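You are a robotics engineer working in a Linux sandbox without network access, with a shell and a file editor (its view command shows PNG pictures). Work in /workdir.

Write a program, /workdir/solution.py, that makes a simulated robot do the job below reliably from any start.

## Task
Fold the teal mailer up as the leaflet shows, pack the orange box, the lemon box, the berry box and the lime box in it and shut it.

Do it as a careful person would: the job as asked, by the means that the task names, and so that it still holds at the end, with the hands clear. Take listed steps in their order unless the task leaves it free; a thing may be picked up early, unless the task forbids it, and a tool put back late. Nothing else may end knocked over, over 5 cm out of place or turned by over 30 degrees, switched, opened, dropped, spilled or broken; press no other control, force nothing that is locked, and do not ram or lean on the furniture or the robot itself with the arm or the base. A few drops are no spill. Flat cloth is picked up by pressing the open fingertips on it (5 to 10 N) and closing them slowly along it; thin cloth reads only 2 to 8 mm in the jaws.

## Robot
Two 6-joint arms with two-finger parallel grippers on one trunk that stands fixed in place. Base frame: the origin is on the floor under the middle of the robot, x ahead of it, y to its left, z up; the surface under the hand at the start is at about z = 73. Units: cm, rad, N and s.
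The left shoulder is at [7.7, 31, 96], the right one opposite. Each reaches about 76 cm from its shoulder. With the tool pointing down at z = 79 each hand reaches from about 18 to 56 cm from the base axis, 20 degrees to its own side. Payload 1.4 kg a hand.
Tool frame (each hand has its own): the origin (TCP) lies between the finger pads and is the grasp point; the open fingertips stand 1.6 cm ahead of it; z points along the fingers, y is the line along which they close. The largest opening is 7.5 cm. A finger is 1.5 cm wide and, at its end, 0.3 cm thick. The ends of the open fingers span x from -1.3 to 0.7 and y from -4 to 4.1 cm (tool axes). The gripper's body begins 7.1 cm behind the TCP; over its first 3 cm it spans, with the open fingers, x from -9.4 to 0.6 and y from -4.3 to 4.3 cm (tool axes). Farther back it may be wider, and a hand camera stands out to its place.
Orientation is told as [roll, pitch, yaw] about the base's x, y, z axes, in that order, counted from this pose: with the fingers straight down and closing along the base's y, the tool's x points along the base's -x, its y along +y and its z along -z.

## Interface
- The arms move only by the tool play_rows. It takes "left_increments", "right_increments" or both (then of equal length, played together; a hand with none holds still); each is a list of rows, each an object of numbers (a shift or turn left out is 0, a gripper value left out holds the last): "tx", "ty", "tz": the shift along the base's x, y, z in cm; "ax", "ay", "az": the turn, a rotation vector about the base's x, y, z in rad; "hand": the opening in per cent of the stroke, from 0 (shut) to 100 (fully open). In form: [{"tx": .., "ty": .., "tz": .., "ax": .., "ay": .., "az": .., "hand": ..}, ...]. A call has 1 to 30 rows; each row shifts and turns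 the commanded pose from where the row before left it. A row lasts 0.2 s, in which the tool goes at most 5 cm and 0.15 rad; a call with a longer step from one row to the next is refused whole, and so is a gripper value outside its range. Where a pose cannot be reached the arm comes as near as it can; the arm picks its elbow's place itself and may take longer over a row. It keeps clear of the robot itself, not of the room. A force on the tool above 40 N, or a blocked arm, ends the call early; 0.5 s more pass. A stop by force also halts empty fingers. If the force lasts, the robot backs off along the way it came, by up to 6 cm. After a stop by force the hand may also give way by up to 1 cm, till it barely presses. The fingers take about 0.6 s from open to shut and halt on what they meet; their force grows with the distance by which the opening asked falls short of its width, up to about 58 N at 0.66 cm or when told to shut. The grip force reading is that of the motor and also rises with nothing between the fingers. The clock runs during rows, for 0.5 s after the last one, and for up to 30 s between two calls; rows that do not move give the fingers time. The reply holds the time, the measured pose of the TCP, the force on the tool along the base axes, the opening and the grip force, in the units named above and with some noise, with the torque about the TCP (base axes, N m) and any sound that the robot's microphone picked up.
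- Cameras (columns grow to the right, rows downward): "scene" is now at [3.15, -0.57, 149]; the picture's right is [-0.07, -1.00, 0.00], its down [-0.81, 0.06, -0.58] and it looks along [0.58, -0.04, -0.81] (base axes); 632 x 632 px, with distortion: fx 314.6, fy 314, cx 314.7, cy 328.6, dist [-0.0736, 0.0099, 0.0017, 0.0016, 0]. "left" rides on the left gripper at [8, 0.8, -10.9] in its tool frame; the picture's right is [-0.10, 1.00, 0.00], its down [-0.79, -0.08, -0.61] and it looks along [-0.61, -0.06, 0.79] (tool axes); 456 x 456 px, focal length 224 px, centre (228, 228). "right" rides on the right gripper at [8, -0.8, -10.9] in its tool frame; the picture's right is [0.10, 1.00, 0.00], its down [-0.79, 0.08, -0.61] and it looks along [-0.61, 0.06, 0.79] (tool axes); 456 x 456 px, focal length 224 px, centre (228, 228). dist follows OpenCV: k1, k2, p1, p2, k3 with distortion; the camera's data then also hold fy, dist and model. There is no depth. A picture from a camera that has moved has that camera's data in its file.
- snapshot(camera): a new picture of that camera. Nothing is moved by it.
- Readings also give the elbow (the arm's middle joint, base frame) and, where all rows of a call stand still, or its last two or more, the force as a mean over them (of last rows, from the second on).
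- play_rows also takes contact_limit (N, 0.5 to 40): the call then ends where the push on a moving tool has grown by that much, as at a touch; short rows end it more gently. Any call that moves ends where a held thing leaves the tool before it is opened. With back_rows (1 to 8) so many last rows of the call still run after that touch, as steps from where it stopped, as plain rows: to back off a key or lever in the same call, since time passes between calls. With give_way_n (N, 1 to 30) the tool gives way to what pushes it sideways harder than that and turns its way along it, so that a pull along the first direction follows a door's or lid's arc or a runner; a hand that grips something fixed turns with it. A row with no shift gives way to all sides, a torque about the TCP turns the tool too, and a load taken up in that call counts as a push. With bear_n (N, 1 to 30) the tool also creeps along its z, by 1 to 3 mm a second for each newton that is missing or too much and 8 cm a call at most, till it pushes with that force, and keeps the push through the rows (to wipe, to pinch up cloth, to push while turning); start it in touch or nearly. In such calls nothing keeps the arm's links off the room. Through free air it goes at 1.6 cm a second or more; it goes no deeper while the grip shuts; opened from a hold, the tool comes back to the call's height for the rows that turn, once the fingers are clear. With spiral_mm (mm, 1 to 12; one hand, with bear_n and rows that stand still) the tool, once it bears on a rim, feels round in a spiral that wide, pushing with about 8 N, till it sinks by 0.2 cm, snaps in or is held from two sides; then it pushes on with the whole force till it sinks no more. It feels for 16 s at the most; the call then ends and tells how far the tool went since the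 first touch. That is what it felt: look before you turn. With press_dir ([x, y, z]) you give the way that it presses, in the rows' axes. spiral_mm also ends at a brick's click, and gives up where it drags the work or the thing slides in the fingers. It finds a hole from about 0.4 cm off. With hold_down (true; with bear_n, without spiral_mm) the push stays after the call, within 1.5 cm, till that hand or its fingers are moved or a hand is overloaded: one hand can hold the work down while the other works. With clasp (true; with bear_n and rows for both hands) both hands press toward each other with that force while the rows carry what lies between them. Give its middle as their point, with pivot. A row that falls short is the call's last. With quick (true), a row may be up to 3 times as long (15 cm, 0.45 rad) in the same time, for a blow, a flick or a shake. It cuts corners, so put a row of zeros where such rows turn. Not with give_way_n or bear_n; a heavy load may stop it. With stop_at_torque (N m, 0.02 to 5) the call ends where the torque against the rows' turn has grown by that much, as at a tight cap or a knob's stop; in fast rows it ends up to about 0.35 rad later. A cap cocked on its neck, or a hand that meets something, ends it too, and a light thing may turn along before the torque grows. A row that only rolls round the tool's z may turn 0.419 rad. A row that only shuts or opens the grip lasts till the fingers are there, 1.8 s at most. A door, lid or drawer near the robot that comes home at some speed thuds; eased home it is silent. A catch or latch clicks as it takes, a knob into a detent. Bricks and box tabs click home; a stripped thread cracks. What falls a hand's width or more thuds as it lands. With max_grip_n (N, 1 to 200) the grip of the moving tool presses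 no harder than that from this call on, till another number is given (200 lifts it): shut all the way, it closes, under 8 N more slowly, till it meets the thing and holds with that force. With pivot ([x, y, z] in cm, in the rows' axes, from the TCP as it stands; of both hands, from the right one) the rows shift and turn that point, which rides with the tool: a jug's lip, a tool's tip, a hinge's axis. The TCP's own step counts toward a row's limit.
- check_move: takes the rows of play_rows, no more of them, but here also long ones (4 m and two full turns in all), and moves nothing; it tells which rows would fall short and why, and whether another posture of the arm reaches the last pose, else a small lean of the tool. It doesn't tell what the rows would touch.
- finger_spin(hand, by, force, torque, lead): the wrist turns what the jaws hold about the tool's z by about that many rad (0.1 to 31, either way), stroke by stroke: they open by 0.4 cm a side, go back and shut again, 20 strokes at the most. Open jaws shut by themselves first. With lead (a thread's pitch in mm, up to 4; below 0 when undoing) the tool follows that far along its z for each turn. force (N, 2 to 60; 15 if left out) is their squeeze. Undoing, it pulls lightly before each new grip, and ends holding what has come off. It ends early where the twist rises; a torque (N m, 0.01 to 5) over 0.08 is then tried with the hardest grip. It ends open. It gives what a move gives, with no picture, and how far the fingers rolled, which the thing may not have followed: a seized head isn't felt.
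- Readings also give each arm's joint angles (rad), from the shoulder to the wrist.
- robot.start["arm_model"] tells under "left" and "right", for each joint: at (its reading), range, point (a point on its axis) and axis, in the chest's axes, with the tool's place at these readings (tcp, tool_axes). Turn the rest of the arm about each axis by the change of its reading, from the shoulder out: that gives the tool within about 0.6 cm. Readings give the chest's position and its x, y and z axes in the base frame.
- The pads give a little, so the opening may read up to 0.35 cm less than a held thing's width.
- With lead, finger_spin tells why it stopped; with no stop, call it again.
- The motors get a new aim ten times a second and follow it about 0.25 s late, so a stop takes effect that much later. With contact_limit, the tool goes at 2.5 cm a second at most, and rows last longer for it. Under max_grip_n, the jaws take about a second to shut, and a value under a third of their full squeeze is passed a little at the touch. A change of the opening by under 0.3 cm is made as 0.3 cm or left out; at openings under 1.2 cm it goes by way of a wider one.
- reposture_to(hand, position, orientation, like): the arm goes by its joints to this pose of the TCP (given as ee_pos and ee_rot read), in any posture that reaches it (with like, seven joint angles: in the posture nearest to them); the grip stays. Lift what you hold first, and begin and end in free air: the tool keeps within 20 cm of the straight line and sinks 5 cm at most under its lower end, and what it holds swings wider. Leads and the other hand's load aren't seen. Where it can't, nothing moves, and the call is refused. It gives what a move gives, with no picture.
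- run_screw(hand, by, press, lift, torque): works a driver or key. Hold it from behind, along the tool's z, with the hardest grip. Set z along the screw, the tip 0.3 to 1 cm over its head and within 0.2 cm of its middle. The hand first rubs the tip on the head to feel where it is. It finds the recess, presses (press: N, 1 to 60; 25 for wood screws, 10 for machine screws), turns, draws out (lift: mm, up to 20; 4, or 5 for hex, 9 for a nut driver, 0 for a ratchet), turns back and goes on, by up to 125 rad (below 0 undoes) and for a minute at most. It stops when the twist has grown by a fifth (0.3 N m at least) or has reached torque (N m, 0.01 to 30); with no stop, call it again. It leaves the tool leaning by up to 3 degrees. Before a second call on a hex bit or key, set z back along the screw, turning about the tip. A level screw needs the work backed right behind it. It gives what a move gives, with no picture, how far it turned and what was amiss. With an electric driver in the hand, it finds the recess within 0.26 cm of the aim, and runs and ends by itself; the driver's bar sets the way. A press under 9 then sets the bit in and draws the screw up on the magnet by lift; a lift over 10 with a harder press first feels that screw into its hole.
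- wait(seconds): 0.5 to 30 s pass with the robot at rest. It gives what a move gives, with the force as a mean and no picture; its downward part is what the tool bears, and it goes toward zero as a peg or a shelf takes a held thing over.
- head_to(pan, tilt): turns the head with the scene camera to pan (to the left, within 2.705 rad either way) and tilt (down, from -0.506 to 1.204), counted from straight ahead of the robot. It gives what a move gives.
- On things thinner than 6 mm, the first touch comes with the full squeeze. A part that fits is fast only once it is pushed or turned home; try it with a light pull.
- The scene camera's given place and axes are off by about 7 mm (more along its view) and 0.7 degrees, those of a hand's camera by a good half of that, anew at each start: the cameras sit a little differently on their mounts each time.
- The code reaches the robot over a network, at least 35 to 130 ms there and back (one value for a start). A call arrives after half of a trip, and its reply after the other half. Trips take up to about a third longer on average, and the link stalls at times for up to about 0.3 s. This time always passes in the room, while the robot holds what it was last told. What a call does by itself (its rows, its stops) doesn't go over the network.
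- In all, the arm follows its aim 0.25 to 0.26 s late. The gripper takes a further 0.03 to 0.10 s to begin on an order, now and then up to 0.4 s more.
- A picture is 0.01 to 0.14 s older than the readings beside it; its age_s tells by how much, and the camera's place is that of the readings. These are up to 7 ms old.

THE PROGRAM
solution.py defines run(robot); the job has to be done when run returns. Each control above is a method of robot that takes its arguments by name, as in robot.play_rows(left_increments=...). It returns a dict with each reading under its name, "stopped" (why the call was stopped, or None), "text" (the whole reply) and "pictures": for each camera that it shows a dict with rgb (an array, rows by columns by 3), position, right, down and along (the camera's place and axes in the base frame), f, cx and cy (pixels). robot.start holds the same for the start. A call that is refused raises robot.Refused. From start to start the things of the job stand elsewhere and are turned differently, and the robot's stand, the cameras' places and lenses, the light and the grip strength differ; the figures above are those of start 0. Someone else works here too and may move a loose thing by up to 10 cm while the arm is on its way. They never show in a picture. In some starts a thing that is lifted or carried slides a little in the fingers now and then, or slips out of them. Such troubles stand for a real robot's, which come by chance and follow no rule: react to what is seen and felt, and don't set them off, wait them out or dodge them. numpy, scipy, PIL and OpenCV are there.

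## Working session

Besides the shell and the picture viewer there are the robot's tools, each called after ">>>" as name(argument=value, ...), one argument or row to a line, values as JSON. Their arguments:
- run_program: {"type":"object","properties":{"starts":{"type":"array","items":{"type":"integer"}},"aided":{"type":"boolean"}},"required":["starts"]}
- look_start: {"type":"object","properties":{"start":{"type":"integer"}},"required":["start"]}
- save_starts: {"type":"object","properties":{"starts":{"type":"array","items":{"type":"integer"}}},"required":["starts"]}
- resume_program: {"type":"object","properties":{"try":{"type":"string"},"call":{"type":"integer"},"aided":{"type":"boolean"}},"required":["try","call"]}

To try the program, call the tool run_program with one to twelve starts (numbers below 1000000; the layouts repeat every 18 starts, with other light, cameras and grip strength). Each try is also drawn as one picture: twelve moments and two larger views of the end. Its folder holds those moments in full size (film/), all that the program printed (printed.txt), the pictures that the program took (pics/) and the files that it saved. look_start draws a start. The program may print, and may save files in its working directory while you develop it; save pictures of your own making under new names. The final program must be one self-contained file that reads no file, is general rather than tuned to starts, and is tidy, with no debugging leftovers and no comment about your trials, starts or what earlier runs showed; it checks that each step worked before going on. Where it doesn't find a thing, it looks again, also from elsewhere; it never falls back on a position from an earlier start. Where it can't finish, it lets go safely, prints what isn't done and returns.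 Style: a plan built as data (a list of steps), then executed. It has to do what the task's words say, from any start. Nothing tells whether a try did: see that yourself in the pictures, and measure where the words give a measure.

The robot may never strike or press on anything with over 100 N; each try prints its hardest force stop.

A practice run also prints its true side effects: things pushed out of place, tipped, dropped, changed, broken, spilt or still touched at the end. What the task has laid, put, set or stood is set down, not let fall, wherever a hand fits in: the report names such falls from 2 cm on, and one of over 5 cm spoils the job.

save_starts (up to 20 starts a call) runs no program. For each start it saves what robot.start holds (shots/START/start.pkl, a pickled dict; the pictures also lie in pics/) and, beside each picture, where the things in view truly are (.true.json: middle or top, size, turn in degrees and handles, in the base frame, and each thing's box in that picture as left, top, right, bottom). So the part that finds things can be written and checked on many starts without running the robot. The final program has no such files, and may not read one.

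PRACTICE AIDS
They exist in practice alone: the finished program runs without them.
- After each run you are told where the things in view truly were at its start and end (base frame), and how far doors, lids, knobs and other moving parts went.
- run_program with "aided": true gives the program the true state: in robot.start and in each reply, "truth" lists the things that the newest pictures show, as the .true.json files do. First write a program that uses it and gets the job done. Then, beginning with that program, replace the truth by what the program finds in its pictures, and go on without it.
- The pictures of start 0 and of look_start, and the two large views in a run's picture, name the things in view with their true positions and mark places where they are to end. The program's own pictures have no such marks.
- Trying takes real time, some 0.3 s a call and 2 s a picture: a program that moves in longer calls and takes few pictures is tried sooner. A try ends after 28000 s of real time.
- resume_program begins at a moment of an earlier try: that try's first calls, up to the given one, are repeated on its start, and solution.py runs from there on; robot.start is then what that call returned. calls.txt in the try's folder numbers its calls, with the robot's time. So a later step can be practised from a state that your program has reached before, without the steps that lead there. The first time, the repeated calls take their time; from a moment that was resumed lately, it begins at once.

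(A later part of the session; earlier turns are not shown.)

```bash
cd /workdir; cat src/a_geom.py src/c_robot.py
```

```text
import copy
import itertools
import re
from collections import namedtuple
from contextlib import contextmanager

import cv2
import numpy as np
from scipy.ndimage import map_coordinates
from scipy.optimize import least_squares
from scipy.spatial import cKDTree
from scipy.spatial.transform import Rotation

SIDES = {"left": -1, "right": 1}        # sign of each hand's side along the mailer's length
TABLE_Z = 73.0
UP = np.array([0.0, 0.0, 1.0])


class Trouble(Exception):
    """A step could not be done."""


# ---------------------------------------------------------------- geometry

def turn(vector):
    return cv2.Rodrigues(np.asarray(vector, float))[0]


def turn_vector(matrix):
    return Rotation.from_matrix(matrix).as_rotvec()


def about(axis, degrees):
    return turn(np.asarray(axis, float) * np.radians(degrees))


def unit(vector):
    vector = np.asarray(vector, float)
    return vector / np.linalg.norm(vector, axis=-1, keepdims=True)


def wrap(degrees, period=360.0):
    return (degrees + period / 2) % period - period / 2


FINGERS_DOWN = np.diag([-1.0, 1.0, -1.0])


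def read_rotation(angles):
    return Rotation.from_euler("xyz", angles).as_matrix() @ FINGERS_DOWN


# ---------------------------------------------------------------- the mailer
# Flat coordinates (cm): u along the floor's length, v toward the lid, w out of the inner face.

CARD = 0.16
WALL = 5.0              # height of the walls
HALF_V = 4.89           # creases of the front and back wall
EAR_U = 8.05            # creases of the ears
SIDE_U = 8.28           # creases of the outer side walls
LID_U = 7.46            # creases of the lid's wings
LID = 9.58              # depth of the lid


def _panels():
    """name: (parent, point on the crease, crease axis, outline), parents first."""
    def both(half):
        return half + [(-u, v) for u, v in reversed(half)]

    notch = [(1.1 * np.cos(a), -9.9 + 1.05 * np.sin(a)) for a in np.radians([70, 35, 0])]
    panels = {
        "floor": (None, (0, 0), (1, 0), both([(SIDE_U, -HALF_V), (SIDE_U, HALF_V)])),
        "front": ("floor", (0, -HALF_V), (-1, 0), both(notch + [(EAR_U, -9.9), (EAR_U, -HALF_V)])),
        "back": ("floor", (0, HALF_V), (1, 0), both([(EAR_U, HALF_V), (EAR_U, 9.89)])),
        "lid": ("back", (0, 9.89), (1, 0), both([(LID_U, 9.89), (LID_U, 19.47)])),
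        "tuck": ("lid", (0, 19.47), (1, 0),
                 both([(7.0, 19.47), (7.0, 22.0), (6.75, 22.95), (6.0, 23.7), (5.0, 23.95)])),
    }
    ear = [(EAR_U, 5.08), (12.15, 5.08), (12.5, 5.45), (12.5, 8.05), (10.2, 9.6), (EAR_U, 9.72)]
    right = {
        "front ear": ("front", EAR_U, [(u, -v) for u, v in reversed(ear)]),
        "back ear": ("back", EAR_U, ear),
        "outer": ("floor", SIDE_U, [(SIDE_U, -4.9), (13.29, -4.9), (13.29, 4.9), (SIDE_U, 4.9)]),
        "rim": ("{} outer", 13.29, [(13.29, -4.65), (13.76, -4.65), (13.76, 4.65), (13.29, 4.65)]),
        "inner": ("{} rim", 13.76, [(13.76, -4.62), (18.58, -4.32), (18.58, 4.32), (13.76, 4.62)]),
        "wing": ("lid", LID_U, [(LID_U, 10.0), (8.7, 10.5), (9.7, 11.3), (10.7, 12.5),
                                (11.58, 14.1), (11.58, 17.6), (LID_U, 19.0)]),
    }
    for side, s in SIDES.items():
        for name, (parent, crease, outline) in right.items():
            outline = [(s * u, v) for u, v in outline][::s]
            panels[f"{side} {name}"] = (parent.format(side), (s * crease, 0), (0, -s), outline)
    return {name: (parent, np.r_[point, 0.0], np.r_[axis, 0.0], np.c_[outline, np.zeros(len(outline))])
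            for name, (parent, point, axis, outline) in panels.items()}


PANELS = _panels()
PLACE = ("x", "y", "yaw")


class Mailer:
    """Where the mailer lies (x, y, yaw) and how far each crease is folded, all angles in degrees."""

    def __init__(self, values):
        self.values = {name: 0.0 for name in PANELS if name != "floor"} | values

    def __getitem__(self, key):
        return self.values[key]

    def but(self, changes):
        return Mailer(self.values | changes)

    def moved(self, keys, steps):
        return self.but({key: self[key] + step for key, step in zip(keys, steps)})

    @property
    def axes(self):
        return about(UP, self["yaw"])

    @property
    def origin(self):
        return np.array([self["x"], self["y"], TABLE_Z])

    def place(self, point):
        """From the mailer's axes (u, v, height over the table) to the base frame."""
        return np.asarray(point, float) @ self.axes.T + self.origin

    def local(self, point):
        return (np.asarray(point, float) - self.origin) @ self.axes

    def frames(self):
        """For each panel, the rotation and shift that take its flat coordinates to the base frame."""
        frames = {"floor": (self.axes, self.origin + UP * CARD / 2)}
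        for name, (parent, point, axis, _) in PANELS.items():
            if parent:
                rot, shift = frames[parent]
                fold = about(axis, self[name])
                frames[name] = (rot @ fold, shift + rot @ (point - fold @ point))
        return frames

    def outlines(self):
        return {name: PANELS[name][3] @ rot.T + shift for name, (rot, shift) in self.frames().items()}


# ---------------------------------------------------------------- arm kinematics

JOINTS = [0, 1, 3, 4, 5, 6]


class Chain:
    """The six joints of one arm."""

    def __init__(self, start, side):
        model = start["arm_model"][side]
        chest = np.array(start["chest position"], float)
        self.zero = np.array(model["at"])[JOINTS]
        self.limits = np.array(model["range"])[JOINTS]
        self.points = np.array(model["point"])[JOINTS] + chest
        self.axes = unit(np.array(model["axis"])[JOINTS])
        self.tcp = np.array(model["tcp"]) + chest
        self.tool = Rotation.from_matrix(np.array(model["tool_axes"]).T).as_matrix()

    def adjusted(self, offsets, shift, tilt):
        """This chain with offsets in its joints, and with its shoulder shifted and tilted."""
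        chain, rot, shoulder = copy.copy(self), turn(np.r_[tilt, 0.0]), self.points[0]
        chain.zero, chain.axes, chain.tool = self.zero - offsets, self.axes @ rot.T, rot @ self.tool
        chain.points, chain.tcp = ((p - shoulder) @ rot.T + shoulder + shift for p in (self.points, self.tcp))
        return chain

    def links(self, q):
        """The TCP, the tool's axes, and a point and the direction of each joint's axis."""
        rot, shift, points, axes = np.eye(3), np.zeros(3), [], []
        for point, axis, angle in zip(self.points, self.axes, q - self.zero):
            points.append(rot @ point + shift)
            axes.append(rot @ axis)
            step = turn(axis * angle)
            shift = shift + rot @ (point - step @ point)
            rot = rot @ step
        return rot @ self.tcp + shift, rot @ self.tool, np.array(points), np.array(axes)

    def pose(self, q):
        return self.links(q)[:2]

    def solve(self, position, rotation, q, lever=20.0):
        """Joint angles near q for a pose, and by how much (cm) they miss it."""
        for _ in range(60):
            tcp, tool, points, axes = self.links(q)
            miss = np.r_[position - tcp, lever * cv2.Rodrigues(rotation @ tool.T)[0].ravel()]
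            if np.linalg.norm(miss) < 0.005:
                break
            jac = np.vstack([np.cross(axes, tcp - points).T, lever * axes.T])
            step = np.linalg.solve(jac.T @ jac + 0.5 * np.eye(6), jac.T @ miss)
            q = q + step * min(1.0, 0.4 / np.abs(step).max())
        return q, np.linalg.norm(miss)


# ---------------------------------------------------------------- the arms

TIP = np.array([0.0, 0.0, 1.6])                 # end of the shut fingers, tool frame
STROKE = 7.5
STIFFNESS = np.array([80.0, 70.0, 80.0, 10.0, 10.0, 10.0])              # N m / rad
FRICTION = np.array([0.004, 0.014, 0.0125, 0.009, 0.007, 0.0065])       # rad that a joint trails by
BACKLASH = np.array([0.0025, 0.001, 0.001, 0.001, 0.0017, 0.0015])      # rad that a link trails its motor by
SAG = np.array([0.0, -0.005, 0.003, 0.003, 0.0, 0.0])
BODY_LIMITS = (([0.0, 0.0, -21.6], 23.0), ([10.0, 0.0, -12.5], 18.5))   # wrist and camera: least x
LEAST_ELBOW = 0.35                                                      # rad; a straighter arm is too soft
MIDDLE = np.array([0.6, 0.6, 1.6, 0.9, 1.57, 0.0])                      # a posture to start searches from


class Pose:
    """Where the fingertip is to be, the tool's axes, and the force (N) and torque (N cm) it is to exert there.

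    pace is the way (cm) per row on the straight line to this pose; with None the joints swing straight there.
    """

    def __init__(self, tip, axes, force=(0, 0, 0), opening=None, pace=2.0):
        self.tip, self.axes, self.opening, self.pace = np.array(tip, float), axes, opening, pace
        self.force = np.r_[force, np.zeros(6 - len(force))]

    def shifted(self, shift, force=(0, 0, 0), opening=None, pace=2.0):
        return Pose(self.tip + shift, self.axes, force, opening, pace)

    @property
    def room(self):
        """How much nearer to the robot's chest the wrist and the camera may come."""
        return min((self.tip + self.axes @ point)[0] - least for point, least in BODY_LIMITS)

    def backed(self, way):
        """This pose drawn back along the fingers, as far as the robot's chest allows."""
        shift = -way * self.axes[:, 2]
        shift[0] = max(shift[0], min(-self.room, 0))
        return self.shifted(shift, opening=self.opening)

    def swung(self):
        return self.shifted(0, opening=self.opening, pace=None)

    def toward(self, other, share):
        axes = turn(share * turn_vector(other.axes @ self.axes.T)) @ self.axes
        return Pose(self.tip + share * (other.tip - self.tip), axes,
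                    self.force + share * (other.force - self.force), other.opening)

    def rows_to(self, other, pace):
        """How many rows the way to another pose takes."""
        angle = np.linalg.norm(turn_vector(other.axes @ self.axes.T))
        return max(np.linalg.norm(other.tip - self.tip) / pace, angle / min(0.13, 0.04 + 0.045 * pace),
                   np.linalg.norm(other.force[:3] - self.force[:3]) / 8)


class Arm:
    """One arm: its calibration, its readings and what it was last told."""

    def __init__(self, start, side):
        self.side, self.chain = side, Chain(start, side)
        self.true, self.mount, self.limits = self.chain, np.zeros(6), self.chain.limits.copy()
        self.limits[2, 0] = LEAST_ELBOW
        self.read(start)
        self.forget_aim()

    def read(self, reply):
        self.joints = np.array(reply[f"{self.side}_joint angles"], float)[JOINTS]
        self.opening = reply[f"{self.side}_opening"]
        self.told = (np.array(reply[f"{self.side}_ee_pos"], float), read_rotation(reply[f"{self.side}_ee_rot"]))

    def forget_aim(self):
        """Take the arm's present place for its aim, as the robot does after a stop."""
        self.aim = self.told
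        self.wanted, self.lead, self.trim = self.joints.copy(), np.zeros(6), np.zeros(6)
        self.force = np.zeros(6)

    def pose_at(self, joints):
        tcp, axes = self.true.pose(joints)
        return Pose(tcp + axes @ TIP, axes)

    @property
    def pose(self):
        return self.pose_at(self.joints)

    @property
    def goal(self):
        return self.pose_at(self.wanted).shifted(0, self.force)

    def solve(self, pose, near=None, margin=0.03):
        """The joint readings for a pose, or None where it is out of reach."""
        q, miss = self.true.solve(pose.tip - pose.axes @ TIP, pose.axes, MIDDLE if near is None else near)
        low, high = self.limits.T
        return q if miss < 0.05 and (q > low + margin).all() and (q < high - margin).all() else None

    def reaches(self, poses, margin=0.1):
        return all(pose.room > 0 and self.solve(pose, margin=margin) is not None for pose in poses)

    def easy_axes(self, points):
        """The most upright axes, the camera toward the shoulder, in which the fingertip gets to all the points."""
        away = np.mean(points, 0) - self.chain.points[0]
        yaw = np.degrees(np.arctan2(-away[1], -away[0]))
        for pitch in (0, 10, 20, 30, 38):
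            axes = tool_axes(yaw, pitch)
            if self.reaches((Pose(point, axes) for point in points), 0.2):
                break
        return axes

    def tip_jacobian(self, joints):
        tcp, tool, points, axes = self.true.links(joints)
        return np.c_[np.cross(axes, tcp + tool @ TIP - points), axes].T

    def track(self, poses):
        """(joints, force, opening) for each row of the way through the poses."""
        rows, last, joints = [], self.goal, self.wanted
        for pose in poses:
            if pose.pace is None:
                first, joints = joints, self.reach(pose)
                way = [self.pose_at(first + k / 8 * (joints - first)) for k in range(9)]
                count = 1 + int(8 * max(a.rows_to(b, 4.0) for a, b in zip(way, way[1:])))
                rows += [(first + k / count * (joints - first), pose.force, pose.opening) for k in range(1, count + 1)]
            else:
                count = 1 + int(last.rows_to(pose, pose.pace))
                for k in range(1, count + 1):
                    between = last.toward(pose, k / count)
                    joints = self.reach(between, joints)
                    rows.append((joints, between.force, between.opening))
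            last = pose
        return rows

    def reach(self, pose, near=None):
        """The joint readings for a pose; at the end of a joint's range the hand leans a little instead."""
        def misses(joints):
            reached = self.pose_at(joints)
            return np.r_[reached.tip - pose.tip, 2 * turn_vector(reached.axes @ pose.axes.T)]

        joints = self.solve(pose, near)
        if joints is None:
            low, high = self.limits.T + [[0.03], [-0.03]]
            guess, _ = self.true.solve(pose.tip - pose.axes @ TIP, pose.axes, MIDDLE if near is None else near)
            joints = least_squares(misses, np.clip(guess, low, high), bounds=(low, high), max_nfev=12).x
            if np.linalg.norm(misses(joints)) > 0.45:
                raise Trouble(f"the {self.side} hand cannot reach {pose.tip.round(1)}")
        return joints

    def advance(self, joints, force):
        """Move the aim so that the joints come to these angles against friction and a force; gives the step."""
        self.lead = np.clip(self.lead + 3 * (joints - self.wanted), -FRICTION, FRICTION)
        self.wanted, self.force = joints, force
        bend = self.tip_jacobian(joints).T @ force / 100 / STIFFNESS
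        low, high = self.chain.limits.T
        aim = self.chain.pose(np.clip(joints + self.lead + self.trim + bend - SAG, low + 0.01, high - 0.01))
        step = np.r_[aim[0] - self.aim[0], turn_vector(aim[1] @ self.aim[1].T)]
        self.aim = aim
        return step


def row_at(rows, share):
    """The row of (joints, force, opening) at a share of the way through a track."""
    place = max(share * len(rows) - 1, 0)
    (joints, force, _), after = rows[int(place)], rows[min(int(np.ceil(place)), len(rows) - 1)]
    return joints + place % 1 * (after[0] - joints), force + place % 1 * (after[1] - force), after[2]


class Rig:
    """The robot: moves the calibrated arms and takes pictures."""

    def __init__(self, robot):
        self.robot = robot
        self.arms = {side: Arm(robot.start, side) for side in SIDES}
        self.errors = np.zeros(40)          # of the scene camera and of both arms, as calibrated
        self.reply, self.clicks = robot.start, 0

    def take(self, reply):
        self.reply = reply
        self.clicks += "click" in str(reply.get("heard"))
        for arm in self.arms.values():
            arm.read(reply)

    def play(self, tracks, holding=False, **options):
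        """Play rows of (joints, force, opening), for one arm or for both at once."""
        count = max(len(rows) for rows in tracks.values())
        waiting = [{side: row_at(rows, (k + 1) / count) for side, rows in tracks.items()} for k in range(count)]
        while waiting:
            played, done = {side: [] for side in tracks}, []
            for number, rows in enumerate(waiting):
                if len(done) > 24:
                    break
                steps = {side: self.arms[side].advance(*row[:2]) for side, row in rows.items()}
                parts = 1 + int(max(max(np.linalg.norm(s[:3]) / 4.9, np.linalg.norm(s[3:]) / 0.148)
                                    for s in steps.values()))
                done += [number + 1] * parts
                for side, step in steps.items():
                    row = dict(zip(("tx", "ty", "tz", "ax", "ay", "az"), map(float, step / parts)))
                    if rows[side][2] is not None:
                        row["hand"] = float(np.clip(100 * rows[side][2] / STROKE, 0, 100))
                    played[side] += [row] * parts
            self.take(self.robot.play_rows(**{f"{side}_increments": rows for side, rows in played.items()}, **options))
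            stop = self.reply["stopped"]
            if stop and "left the tool" in stop and not holding:
                for side in tracks:
                    self.arms[side].aim = self.arms[side].told
                waiting = waiting[done[int(re.search(r"row (\d+)", stop).group(1)) - 1] - 1:]
            elif stop:
                for side in tracks:
                    self.arms[side].forget_aim()
                raise Trouble(f"a move was cut short: {stop}")
            elif "out of reach" in self.reply["text"]:
                raise Trouble("a pose was out of reach")
            else:
                waiting = waiting[done[-1]:]

    def move(self, side, *poses, **options):
        self.move_both({side: poses}, **options)

    def wait(self, seconds):
        self.take(self.robot.wait(seconds=seconds))

    def move_both(self, paths, **options):
        for side, poses in paths.items():
            if poses[0].pace is None:
                self.arms[side].trim = np.zeros(6)
        self.play({side: self.arms[side].track(poses) for side, poses in paths.items()}, **options)

    def move_together(self, stages):
        """Move hands through lists of poses, stage by stage, so that they begin and end each stage at once."""
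        for paths in zip(*stages.values()):
            self.move_both(dict(zip(stages, paths)))

    def settle(self, *sides, within=0.12, tries=3):
        """Take out what the free hands still miss their goals by."""
        for _ in range(tries):
            arms = [self.arms[side] for side in sides]
            arms = [arm for arm in arms if np.linalg.norm(arm.pose.tip - arm.goal.tip) > within]
            if not arms:
                return
            for arm in arms:
                miss = arm.wanted - arm.joints
                moving = np.abs(miss) > 0.0015
                arm.trim = np.clip(np.where(moving, arm.trim + miss * 0.8, arm.trim), -2 * FRICTION, 2 * FRICTION)
                arm.lead = np.where(moving & (miss * arm.lead < 0), 0.6 * FRICTION * np.sign(miss), arm.lead)
            self.play({arm.side: [(arm.wanted, arm.force, None)] for arm in arms})

    def follow(self, side, poses):
        """Lead a hand through poses under a load, making up for each miss by force; gives the force added last."""
        extra = np.zeros(3)
        for pose in poses:
            pose.force[:3] += extra
            self.move(side, pose)
            extra = np.clip(extra + 1.3 * (pose.tip - self.arms[side].pose.tip), -3, 3)
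        return extra

    def lower(self, side):
        """Let a hand down till it touches something."""
        way = self.arms[side].pose.tip[2] - TABLE_Z - 1.2
        self.take(self.robot.play_rows(**{f"{side}_increments": [{"tz": -way / 12}] * 12}, contact_limit=6))

    def free(self, sides):
        """Open the jaws and draw the hands back from wherever they are."""
        rows = {}
        for side in sides:
            arm = self.arms[side]
            step = (arm.pose.backed(8).tip - arm.pose.tip + 2 * UP) / 5
            rows[f"{side}_increments"] = ([{"hand": 100 * min(arm.opening + 2, STROKE) / STROKE}] * 4
                                          + [dict(zip(("tx", "ty", "tz"), map(float, step)))] * 5)
        self.take(self.robot.play_rows(**rows))

    def aim_anew(self, side):
        """Have the robot take a free hand's place for its aim."""
        self.arms[side].forget_aim()
        self.take(self.robot.reposture_to(hand=side, position=list(self.reply[f"{side}_ee_pos"]), like=list(
            self.reply[f"{side}_joint angles"]), orientation=list(self.reply[f"{side}_ee_rot"])))

    def look(self, camera):
        picture = self.robot.snapshot(camera=camera)["pictures"][camera]
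        view = View(camera, picture)
        if camera in self.arms:
            view.ride_on(self.arms[camera])
        self.place_camera(view)
        return view

    def place_camera(self, view):
        """Put a view's camera where the calibration has it."""
        position, axes = view.told
        if view.camera in self.arms:
            arm = self.arms[view.camera]
            tcp, tool = arm.true.pose(view.joints)
            view.position, view.axes = tcp + tool @ (position + arm.mount[:3]), tool @ turn(arm.mount[3:]) @ axes
        else:
            view.position, view.axes = position + self.errors[:3], turn(self.errors[3:6]) @ axes


def tool_axes(yaw, pitch=0.0, lean=0.0, toward=0.0):
    """Fingers down with the camera on the side `yaw`, that side dipped by `pitch`, then leaned to point `toward`."""
    side = about(UP, toward) @ [1.0, 0.0, 0.0]
    return about(np.cross(side, UP), lean) @ about(UP, yaw) @ about([0, 1, 0], pitch) @ np.diag([1.0, -1.0, -1.0])


class Stance:
    """A way to hold a hand at the mailer. Places and angles are written for the right hand, mirrored for the left."""

    def __init__(self, mailer, side, yaw=0.0, pitch=0.0, lean=0.0, toward=90.0):
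        sign, axes = SIDES[side], tool_axes(yaw, pitch, lean, toward)
        self.origin, self.frame = mailer.origin, mailer.axes * [sign, 1, 1]
        self.axes = self.frame @ axes * [1, sign, 1]
        self.corner = 0.55 * np.clip(pitch / 10, -1, 1) * self.axes[:, 0]      # the fingertip's lower corner
        self.across = -self.frame @ axes[:, 1]

    def at(self, point, force=(0, 0, 0), opening=None, pace=2.0, finger=0.0):
        """The pose with the fingertip, or a finger that far along the jaws' line, at a point (u, v, height)."""
        lever, force = self.corner + finger * self.across, self.frame @ np.asarray(force, float)
        return Pose(self.origin + self.frame @ np.asarray(point, float) - lever, self.axes,
                    np.r_[force, np.cross(lever, force)], opening, pace)
```

```bash
cd /workdir; cat src/d_cal.py src/d_watch.py src/f_pack.py; cat dev/harness.py dev/rec.py dev/peek.py dev/peek2.py
```

```text
FINGERTIPS = np.array([[0.5, -4.03, 1.6], [0.5, 4.03, 1.6]])      # open, tool frame


def fingertip_misses(views):
    """Where the open fingertips show in one hand's pictures, as a function of its camera's mount error."""
    view = copy.copy(views[0])
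    bright = np.max([other.smooth.max(2) for other in views], 0)
    position, axes = view.position, view.axes = view.told
    found = []
    for tip in FINGERTIPS:
        column, row = view.project(tip).astype(int)
        patch = cv2.resize(bright[row - 20:row + 40, column - 30:column + 30], None, fx=4, fy=4)
        dark = np.percentile(patch, 3)
        mask = patch < dark + 0.4 * (np.percentile(patch[:120], 50) - dark)
        _, labels, stats, _ = cv2.connectedComponentsWithStats(mask.astype(np.uint8))
        rows, columns = np.nonzero(labels == 1 + stats[1:, cv2.CC_STAT_AREA].argmax())
        top = np.array([columns[rows < rows.min() + 8].mean(), rows.min()])
        found.append((top + 0.5) / 4 - 0.5 + [column - 30, row - 20])

    def misses(mount):
        view.position, view.axes = position + mount[:3], turn(mount[3:]) @ axes
        return (view.project(FINGERTIPS) - found).ravel()

    return misses


def calibrate(rig, sightings):
    """Fit the arms' and cameras' errors to pictures of the flat blank; gives the blank's last place.

    Each sighting is a list of the blank's rough place and the views of it there.
    """
    arms, views = list(rig.arms.values()), [view for _, *views in sightings for view in views]
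    tips = [fingertip_misses([view for view in views if view.camera == arm.side]) for arm in arms]
    per_arm = np.r_[[0.02] * 6, 0.8, 0.5, 0.4, 0.012, 0.012, [0.3] * 3, [0.006] * 3]
    spreads = np.r_[[0.6] * 3, [0.01] * 3, per_arm, per_arm, [3.0, 3.0, 5.0] * len(sightings)]

    def unpack(x):
        rig.errors = x[:40]
        for arm, errors in zip(arms, x[6:40].reshape(2, -1)):
            arm.true, arm.mount = arm.chain.adjusted(errors[:6], errors[6:9], errors[9:11]), errors[11:]
        for view in views:
            rig.place_camera(view)
        return [moved for (mailer, *seen), shift in zip(sightings, x[40:].reshape(-1, 3))
                for moved in [mailer.moved(PLACE, shift)] * len(seen)]

    def fingertips(_):
        return np.concatenate([4 * soften(misses(arm.mount), 1.5) for arm, misses in zip(arms, tips)])

    reaches = [8, 4, 2.5, 2] if rig.errors.any() else [24, 14, 8, 4, 2.5, 2]
    x, misses = fit_outline(views, unpack, np.r_[rig.errors, np.zeros(len(spreads) - 40)], spreads, reaches, fingertips)
    return unpack(x)[-1], misses


# ---------------------------------------------------------------- keeping track of things

CENTRE = np.array([0.0, 6.0, 0.15])     # middle of the flat blank's upper face
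SURVEY = [((0, 0, 17), (-90, 0, 0, 0)), ((10, 0, 12), (30, 20, 0, 0)), ((6, -2, 11), (-120, 0, 25, 180))]
FREE_GRIP = 30


class Watcher:
    """Knows where the mailer, the boxes and the table are, and where the hands wait."""

    def __init__(self, robot):
        self.rig = Rig(robot)
        self.mailer = self.table = self.scene = None
        self.boxes, self.sightings, self.touching, self.latched = {}, [], set(), set()

    def wait_at(self, poses):
        poses = {side: [pose] for side, pose in poses.items() if self.rig.arms[side].goal.rows_to(pose, 1) > 1
                 or self.rig.arms[side].opening < STROKE - 0.5}
        if poses:
            self.rig.move_both(poses, max_grip_n=FREE_GRIP)

    def rest(self, *sides):
        """Take hands out of the scene camera's view of the table."""
        self.wait_at({side: Pose([27, -41 * SIDES[side], 99], tool_axes(-135 * SIDES[side]), opening=STROKE, pace=None)
                      for side in sides})

    def lookout(self, side):
        """The pose from which a hand's camera sees the mailer end on."""
        return Stance(self.table.places["upright"], side, -15, 35).at([20, -3, 16], opening=STROKE, pace=None)

    def look_out(self, *sides):
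        self.wait_at({side: self.lookout(side) for side in sides})

    def survey(self):
        """Look at the flat blank from all round, and calibrate the arms and cameras on it."""
        rig = self.rig
        rig.take(rig.robot.head_to(pan=0, tilt=1.0))
        self.rest(*SIDES)
        self.scene = rig.look("scene")
        self.mailer, share = find_blank(self.scene)
        if share < 0.5:
            raise Trouble("the flat mailer does not show")
        x, y, _ = self.mailer.place(CENTRE)
        middle, views = Mailer({"x": np.clip(x - 6, 35, 41), "y": np.clip(y, -8, 8), "yaw": -90}), [self.scene]
        for side, arm in rig.arms.items():
            poses = [Stance(middle, side, *stance).at(point, opening=STROKE, pace=None) for point, stance in SURVEY]
            for pose in poses + ([self.lookout(side)] if self.table else []):
                if arm.solve(pose) is not None:
                    rig.move(side, pose)
                    views.append(rig.look(side))
            self.rest(side)
        self.confirm()
        self.mailer, _ = calibrate(rig, self.sightings + [[self.mailer, *views]])
        self.sightings.append([self.mailer, *views])
        self.boxes = find_boxes(self.scene)
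        self.table = self.table or Table(self.scene, self.mailer, self.boxes)

    def confirm(self):
        """Make sure that the mailer still lies where it was last seen."""
        teal = cv2.erode(np.uint8(self.scene.cyan > TEAL), np.ones((3, 3))) & self.scene.cover(self.mailer)
        if (teal & (self.rig.look("scene").yellow > WOOD)).sum() > 0.02 * teal.sum():
            raise Trouble("the mailer has moved")

    def see(self, expected):
        """Find the mailer anew, knowing which creases have been worked on and what they should have come to."""
        self.look_out(*SIDES)
        views = [self.rig.look(camera) for camera in ("scene", *SIDES)]
        fixed = [f"{side} {part}" for side in self.latched for part in ("outer", "rim", "inner", "front ear", "back ear")]
        fixed += ["front", "back"] * (len(self.latched) == 2)
        self.scene, self.mailer = views[0], fit_mailer(views, self.mailer, expected, dict.fromkeys(fixed, 90.0))
        self.latched = {side for side in SIDES if self.mailer[f"{side} outer"] > 76
                        and self.mailer[f"{side} rim"] + self.mailer[f"{side} inner"] > 150}


# ---------------------------------------------------------------- packing

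PITCH = 37          # of a hand that sets a box into the mailer
CARRY = 2.8         # height at which a box travels over the table
HOVER = 6           # height from which a hand comes down on a box


class Grip(namedtuple("Grip", "side pitch twist")):
    """A way to take a box; jaws that are twisted against it turn it as they shut."""

    def on(self, box):
        return box_grip(box.bottom, box.axes @ about(UP, self.twist), self.pitch)


def area(mailer, us, vs):
    return mailer.place([(us[0], vs[0], 0), (us[1], vs[0], 0), (us[1], vs[1], 0), (us[0], vs[1], 0)])


class Packer(Folder):
    """Moves the boxes: out of the way while the mailer is folded, then into it."""

    def __init__(self, robot):
        super().__init__(robot)
        self.packed, self.carrying = {}, None

    def busy_cells(self):
        """The part of the table that the mailer and the hands working on it still need."""
        first, flat, upright = self.table.places.values()
        mailer, polygons = self.mailer, [area(upright, (-25.5, 25.5), (-5, 6)), area(upright, (-19, 19), (-11, 11))]
        if mailer["right outer"] > 45:
            return self.table.cover([area(mailer, (-15, 15), (-20, 10))], 0)
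        if mailer["back"] < 45:
            polygons += [area(place, (-21, 21), (-11, 25)) for place in (first, flat)] + [area(flat, (0, 25.5), (8, 26))]
        way = [mailer]
        while mailer["back"] < 45 and offset(way[-1], first) > 0.1:
            goal = next_stop(way[-1], first)
            steps = [goal["x"] - way[-1]["x"], goal["y"] - way[-1]["y"], goal["yaw"] - way[-1]["yaw"]]
            way += [way[-1].moved(PLACE, np.multiply(steps, share)) for share in (0.25, 0.5, 0.75, 1)]
        return self.table.cover(polygons, 0) | self.table.cover([o for stop in way for o in stop.outlines().values()], 2)

    def allows(self, grip, box):
        pose = grip.on(box)
        return self.table.has_room(pose) and self.rig.arms[grip.side].reaches([pose, pose.shifted(HOVER * UP)])

    def grips(self, box, pitches=(PITCH,), twists=(0,)):
        """The grips by which a box can be taken, best first."""
        sides = sorted(SIDES, key=lambda side: SIDES[side] * box.bottom[1])
        grips = (Grip(side, pitch, twist + half) for side, twist, pitch, half in itertools.product(sides, twists, pitches, (0, 180)))
        return (grip for grip in grips if self.allows(grip, box))

    def in_the_way(self):
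        busy = self.busy_cells()
        return [name for name, box in self.boxes.items() if name not in self.packed and (
            (self.table.cover([footprint(box)], 0) & busy).any() or self.latched and not any(self.grips(box)))]

    def parking(self):
        """A box that is in the way, a grip on it, and a free spot from which it can be packed later."""
        for name in self.in_the_way():
            found = self.parking_for(name)
            if found:
                return name, *found
        raise Trouble("there is no room for the boxes")

    def parking_for(self, name):
        box, middle = self.boxes[name], self.table.places["upright"]["y"]
        others = [footprint(other, (1, 2.5)) for key, other in self.boxes.items() if key != name and key not in self.packed]
        free = self.table.top & ~self.busy_cells() & ~self.table.cover(others, 0)
        spots = [Box(np.array([x, middle + sign * u, TABLE_Z]), about(UP, 180))
                 for x in np.arange(38, 60, 1.0) for u in np.arange(22, 37, 1.0) for sign in (-1, 1)]
        spots = [spot for spot in spots if free[self.table.cover([footprint(spot, (0.5, 0.5))], 0)].all()]
        spots.sort(key=lambda spot: spot.bottom[0] + abs(spot.bottom[1]) - 40 * (spot.bottom[1] * box.bottom[1] > 0))
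        grips = list(itertools.islice(self.grips(box, (PITCH, 24, 12, 44, 0, -22), (0, 15, -15, 30, -30)), 6))
        for spot in spots[:150]:
            for grip, half in itertools.product(grips, (0, 180)):
                if self.allows(grip._replace(twist=half), spot) and any(self.grips(spot)):
                    return grip, grip._replace(twist=half).on(spot)
        return None

    def find_boxes(self):
        """Find the boxes on the table; for those that do not show, look with the hands' cameras too."""
        self.rest(*SIDES)
        self.boxes = find_boxes(self.rig.look("scene"))
        for (x, y), side in itertools.product(((34, 26), (44, 12), (30, 38)), SIDES):
            if all(name in self.boxes or name in self.packed for name in BOXES):
                return
            self.rig.move(side, Pose([x, -y * SIDES[side], 98], tool_axes(180, 15), pace=None))
            self.boxes = find_boxes(self.rig.look("scene")) | find_boxes(self.rig.look(side)) | self.boxes
            self.rest(side)

    def take(self, name, grip):
        """Look at a box from close by, grip it and lift it."""
        rig, side, box = self.rig, grip.side, self.boxes[name]
        rig.move(side, self.lookout(side), grip.on(box).shifted(HOVER * UP, opening=STROKE, pace=None))
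        view = rig.look(side)
        box, score = fit_lying(view, colour_maps(view), name, box, 1.6)
        if score < BOX_SHOWS:
            raise Trouble(f"the {name} box is not where it was")
        pose = grip.on(box)
        rig.move(side, pose.shifted(2.5 * UP, opening=5.6 + abs(wrap(grip.twist, 180)) / 17))
        rig.settle(side)
        rig.move(side, pose.shifted(0, pace=1.0))
        rig.settle(side)
        rig.move(side, *[pose.shifted(0, opening=0)] * 8, max_grip_n=15)
        if abs(rig.arms[side].opening - BOX[1] + 0.1) > 0.4:
            raise Trouble(f"the {name} box is not in the jaws")
        self.carrying = side
        rig.move(side, pose.shifted(CARRY * UP), holding=True)

    def release(self, side, pose, opening, *way):
        self.rig.move(side, *[pose.shifted(0, opening=opening)] * 3, *way)
        self.carrying = None

    def park(self):
        """Move one of the boxes that are in the way."""
        name, grip, put = self.parking()
        rig, side = self.rig, grip.side
        self.take(name, grip)
        rig.move(side, *level_way(rig.arms[side], put.shifted(CARRY * UP)), holding=True)
        rig.settle(side)
        rig.move(side, put.shifted(0, -UP, pace=0.6), holding=True)
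        self.release(side, put, 5, put.shifted(HOVER * UP))

    def berth(self):
        """For the next box: its place along the mailer, the place where it comes down, its tilt and its drop."""
        taken = sorted(self.packed.values())
        if len(taken) < 2:
            sign = 1 if taken and taken[0] < 0 else -1
            return 5.35 * sign, 4.6 * sign, 13 * sign, 0
        low, high = max(zip(taken, taken[1:]), key=lambda pair: pair[1] - pair[0])
        if len(taken) == 2:
            return low + BOX[1] + 0.05, low + BOX[1] + 1.2, 0, 1.0
        return (low + high) / 2, (low + high) / 2, 0, 1.0

    def pack(self, name):
        rig, mailer = self.rig, self.mailer
        side, pitch, _ = grip = next(self.grips(self.boxes[name]))
        self.take(name, grip)
        u, entry, tilt, drop = self.berth()
        axes = mailer.axes @ about([0, 1, 0], -tilt) @ about(UP, -90)
        edge = np.sign(tilt) * BOX[1] / 2

        def over(u, v, height, pace=2.0):
            return box_grip(mailer.place([u - edge, v + 0.3, CARD + height]) + edge * axes[:, 1], axes, pitch).shifted(0, pace=pace)

        arm, sign = rig.arms[side], SIDES[side]
        rig.move(side, *level_way(arm, over(19 * sign, -1.5, CARRY)), over(14 * sign, -1.5, 6.2),
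                 over(entry, -1, 6.2, 3), holding=True)
        rig.look(side)
        rig.move(side, over(entry, 0, 5.5), over(entry, 0, 2.3), holding=True)
        rig.settle(side)
        rig.move(side, over(entry, 0, 1, 0.5), over(u, 0, 1, 0.4), holding=True)
        rig.settle(side)
        rig.move(side, over(u, 0, drop, 0.4), holding=True)
        self.release(side, over(u, 0, drop), 3.7, over(u - tilt / 28, 0, drop + 2.5, 1), over(u - tilt / 28, -2, drop + 7))
        self.packed[name] = u
        rig.look(side)


def offset(mailer, place):
    """How far a mailer is from a place, counting three degrees as a centimetre."""
    return max(abs(mailer["x"] - place["x"]), abs(mailer["y"] - place["y"]), abs(wrap(mailer["yaw"] - place["yaw"])) / 3)


def level_way(arm, last):
    """Poses on to one at about the same height, turning the way round that the arm's joints allow."""
    first, start, end = arm.goal, arm.wanted, arm.reach(last)
    poses = [arm.pose_at(start + share * (end - start)) for share in np.linspace(0, 1, 7)[1:]]
    for pose, share in zip(poses, np.linspace(0, 1, 7)[1:]):
        heading = [np.degrees(np.arctan2(p.axes[1, 1], p.axes[0, 1])) for p in (first, pose, last)]
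        ends = [Pose(p.tip, about(UP, heading[1] - yaw) @ p.axes) for p, yaw in ((first, heading[0]), (last, heading[2]))]
        level = ends[0].toward(ends[1], share)
        pose.tip, pose.axes, pose.pace = level.tip, level.axes, 3.0
    return poses


import sys
GAUGE=[0,np.zeros(3),np.zeros(3)]
def gauged(t):
    t={k:v for k,v in t.items() if k!='tilt'}; p=about(UP,GAUGE[0])@(np.array([t['x'],t['y'],0])-GAUGE[1])+GAUGE[2]
    return Mailer(t|dict(x=p[0],y=p[1],yaw=t['yaw']+GAUGE[0]))
_calibrate=calibrate
def calibrate(rig,sightings):
    m,mi=_calibrate(rig,sightings)
    if TRUTH:
        GAUGE[:]=wrap(m['yaw']-TRUTH['yaw']),np.array([TRUTH['x'],TRUTH['y'],0]),np.array([m['x'],m['y'],0])
    say('cal',[(len(k),round(float(np.median(abs(k))),2)) if len(k) else 0 for k in mi],np.round(GAUGE[0],1),(GAUGE[2]-GAUGE[1]).round(1))
    return m,mi
def say(*a):
    with open('log.txt','a') as f: print(*a,file=f)
_fit=globals().get('fit_mailer'); LAST={}
def fit_mailer(views,mailer,expected,fixed):
    with open('see.pkl','ab') as f: pickle.dump(dict(n=ROBOT[0].n,tag=TAG[0],before=mailer.values,expected=expected,fixed=fixed,truth=gauged(TRUTH).values if TRUTH else None),f)
    m=gauged(TRUTH) if CHEAT else _fit(views,mailer,expected,fixed)
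    ch={k:v for k,v in m.values.items() if abs(v-LAST.get(k,0))>(0.3 if k in 'xy' else 1.5) or k in expected}; LAST.update(m.values)
    s=' '.join(f'{ab(k)}={x:.{1 if k in "xy" else 0}f}' for k,x in ch.items())
    if TRUTH and not CHEAT:
        FRESH={k for f in SEEN[-3:] for k in f}
        t=gauged(TRUTH); s+=' ERR '+' '.join(f'{ab(k)}{wrap(m[k]-x):+.{1 if k in ("x","y","yaw") else 0}f}' for k,x in t.values.items() if k in FRESH and k not in fixed and abs(wrap(m[k]-x))>(0.25 if k in 'xy' else 1 if k=='yaw' else 4))
    say('     ->',s); return m
def flat(o):
    if type(o).__name__ in('Job','Rig','Arm','Chain','Mailer','Pose','Table'): return ('@',type(o).__name__,{k:flat(v) if k!='sightings' else [0]*len(v) for k,v in o.__dict__.items() if k not in('robot','reply','scene')})
    if type(o).__name__=='Box': return ('#',*o)
    if isinstance(o,dict): return {k:flat(v) for k,v in o.items()}
    if isinstance(o,list): return [flat(v) for v in o]
    return o
def unflat(o):
    if isinstance(o,tuple) and o and isinstance(o[0],str) and o[0]=='#': return Box(*o[1:])
    if isinstance(o,tuple) and len(o)==3 and isinstance(o[0],str) and o[0]=='@':
        x=object.__new__(globals()[o[1]]); x.__dict__.update({k:unflat(v) for k,v in o[2].items()})
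        if o[1]=='Arm': x.limits=x.chain.limits.copy(); x.limits[2,0]=LEAST_ELBOW
        return x
    if isinstance(o,dict): return {k:unflat(v) for k,v in o.items()}
    if isinstance(o,list): return [unflat(v) for v in o]
    return o
ROBOT=[None]; SUM=[]
def _wrap(name):
    f=getattr(Job,name)
    def g(job,*a):
        TAG[0]=' '.join([name,*[x for x in a if isinstance(x,str)]]); SUM.append(TAG[0])
        say(f"[c{ROBOT[0].n} t{job.rig.reply['time_s']:.0f}]",TAG[0])
        try: return f(job,*a)
        except Exception as e:
            t=ROBOT[0].last['text'] if hasattr(ROBOT[0],'last') else ''; i=t.find('out of reach')
            say('     !!',f'c{ROBOT[0].n}',str(e)[:60],t[i:i+200].split('\n')[0] if i>=0 else ''); raise
    g.__name__=name; return g
_move=Rig.move
def move(rig,side,*poses,**o):
    _move(rig,side,*poses,**o)
    if TAG[0].startswith('lift_edge') and len(poses)>2:
        a=rig.arms[side]; t=truth_of(rig.reply); k=TAG[0][10:]
        with open('log.txt','a') as f: print('  o%.2f z%.2f a%.0f'%(a.opening,a.pose.tip[2]-a.goal.tip[2],t.get(k,np.nan)),end='',file=f)
Rig.move=move
_done={}
def _patch(step):
    act,*a=step.action
    return step._replace(action=(_done.setdefault(act.__name__,_wrap(act.__name__)),*a),needs=tuple(map(_patch,step.needs)))
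def run(robot):
    import zlib,collections
    ck=pickle.loads(zlib.decompress(base64.b64decode(CK))) if CK else None
    robot=ROBOT[0]=Counting(robot,ck['n'] if ck else 0); first=0
    if ck:
        job=unflat(ck['job']); job.rig.robot=robot; job.rig.reply=robot.start; first=ck['k']; GAUGE[:]=ck['gauge']; TRUTH.update(ck['truth']); BOXT.update(ck['boxt']); job.scene=job.rig.look('scene')
    else: job=Job(robot)
    t0=time.process_time()
    for k,step in list(enumerate(PLAN))[first:STOP]:
        open(f'ck{k}.pkl','wb').write(zlib.compress(pickle.dumps(dict(n=robot.n,k=k,job=flat(job),gauge=GAUGE,truth=TRUTH,boxt=BOXT))))
        say(f'== {k} c{robot.n}')
        try: carry_out(job,_patch(step))
        except (Trouble,robot.Refused) as e:
            print('FAILED',k,e); say('FAILED',k,e); break
    else:
        k=len(PLAN[:STOP]); open(f'ck{k}.pkl','wb').write(zlib.compress(pickle.dumps(dict(n=robot.n,k=k,job=flat(job),gauge=GAUGE,truth=TRUTH,boxt=BOXT)))); print('DONE',k)
    job.rest(*SIDES)
    print('c',robot.n,'cpu %.0f'%(time.process_time()-t0),{k:n for k,n in collections.Counter(SUM).items() if n>1})


import pickle, time, base64
TRUTH={}; BOXT={}; REC=[]
SHORT={'front wall':'front','back wall':'back','lid':'lid','tuck flap':'tuck'}
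for _s in SIDES:
    SHORT.update({f'{_s} front ear':f'{_s} front ear',f'{_s} back ear':f'{_s} back ear',f'{_s} outer wall':f'{_s} outer',f'{_s} wall top':f'{_s} rim',f'{_s} inner wall':f'{_s} inner',f'{_s} lid wing':f'{_s} wing'})
def truth_of(reply):
    v={}
    for t in reply.get('truth') or []:
        if t['name']=='teal mailer': v.update(x=t['centre'][0],y=t['centre'][1],yaw=t['yaw'],tilt=t['tilt'])
        elif t['name'][12:] in SHORT: v[SHORT[t['name'][12:]]]=t['now']
        elif t['name'].endswith(' box'): BOXT[t['name'][:-4]]=(*t['centre'],t['yaw'],t['tilt'])
    return v
def ab(k): return ''.join(w[0] for w in k.split()) if ' ' in k else k
def brief(v): return ' '.join(f'{ab(k)}={x:.{1 if k in "xy" else 0}f}' for k,x in v.items() if abs(x)>=2 or k=='y')
class Counting:
    def __init__(s,robot,n): s.robot,s.n,s.start,s.Refused=robot,n,robot.start,robot.Refused
    def __getattr__(s,k):
        f=getattr(s.robot,k)
        def g(**kw):
            s.n+=1; r=f(**kw); TRUTH.update(truth_of(r)); s.last=r
            if r.get('stopped') and 'left the tool' not in r['stopped']: say('     STOP',s.n,r['text'][r['text'].find('out of reach'):][:170] if 'reach' in r['stopped'] else r['stopped'][:60],*[(r[h+'_ee_pos'],r[h+'_contact_force'],r[h+'_opening']) for h in SIDES if h+'_increments' in kw])
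            if r.get('heard'): say('     heard',s.n,r['heard'])
            return r
        return g
TAG=['']; SEEN=[]
_look=Rig.look
def look(self,camera):
    v=_look(self,camera); p=self.robot.last['pictures'][camera]
    SEEN.append(list(truth_of(self.robot.last)))
    with open('rec.pkl','ab') as f:
        pickle.dump(dict(tag=TAG[0],n=self.robot.n,camera=camera,pic={k:x for k,x in p.items() if k!='rgb'},png=cv2.imencode('.png',p['rgb'])[1],joints=v.joints,told=v.told,
            position=v.position,axes=v.axes,truth=dict(TRUTH),seen=list(truth_of(self.robot.last)),boxes=dict(BOXT),errors=self.errors,
            tool={h:(a.pose.tip,a.pose.axes,a.opening) for h,a in self.arms.items()}),f)
    return v
Rig.look=look
_move2=Rig.move
def move(rig,side,*poses,**o):
    if not TAG[0].startswith(PEEK[0]) or side not in PEEK[2]: return _move2(rig,side,*poses,**o)
    for k in range(0,len(poses),PEEK[1]):
        _move2(rig,side,*poses[k:k+PEEK[1]],**o); t={}; tag=TAG[0]; TAG[0]='peek'
        for c in PEEK[3]: rig.look(c); t.update(truth_of(rig.robot.last))
        TAG[0]=tag; a=rig.arms[side]; m=gauged(TRUTH)
        say('   ',rig.robot.n,side[0],m.local(a.pose.tip).round(1),((a.pose.tip-a.goal.tip)@m.axes).round(1),'o%.1f'%a.opening,(np.array(rig.reply[side+'_contact_force'])@m.axes).round(),brief({k:v for k,v in t.items() if len(PEEK)<5 or k in PEEK[4]}))
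Rig.move=move
_move2=Rig.move
def move(rig,side,*poses,**o):
    if not TAG[0].startswith(PEEK[0]) or side not in PEEK[2]: return _move2(rig,side,*poses,**o)
    for k in range(0,len(poses),PEEK[1]):
        _move2(rig,side,*poses[k:k+PEEK[1]],**o); t={}; tag=TAG[0]; TAG[0]='peek'
        for c in PEEK[3]: rig.look(c); t.update(truth_of(rig.robot.last))
        TAG[0]=tag; a=rig.arms[side]; m=gauged(TRUTH)
        say('   ',rig.robot.n,side[0],m.local(a.pose.tip).round(1),((a.pose.tip-a.goal.tip)@m.axes).round(1),'o%.1f'%a.opening,(np.array(rig.reply[side+'_contact_force'])@m.axes).round(),brief({k:v for k,v in t.items() if len(PEEK)<5 or k in PEEK[4]}))
Rig.move=move
PEEK=("crease_wing",3,["right","left"],["scene"],("x","y","yaw","lid","left wing","right wing","tilt"))

_mb=Rig.move_both
def mb(rig,paths,**o):
    if not TAG[0].startswith(PEEK[0]) or len(paths)<2: return _mb(rig,paths,**o)
    n=max(map(len,paths.values()))
    for k in range(0,n,2):
        _mb(rig,{h:p[k:k+2] for h,p in paths.items()},**o); t={}; tag=TAG[0]; TAG[0]='peek'
        for c in ('scene','left','right'): rig.look(c); t.update(truth_of(rig.robot.last))
        TAG[0]=tag; m=gauged(TRUTH)
        say('   ',rig.robot.n,*[f'{m.local(a.pose.tip).round(1)}{((a.pose.tip-a.goal.tip)@m.axes).round(1)} o{a.opening:.1f}' for a in rig.arms.values()],brief({k:v for k,v in t.items() if k in PEEK[4]}))
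Rig.move_both=mb
```

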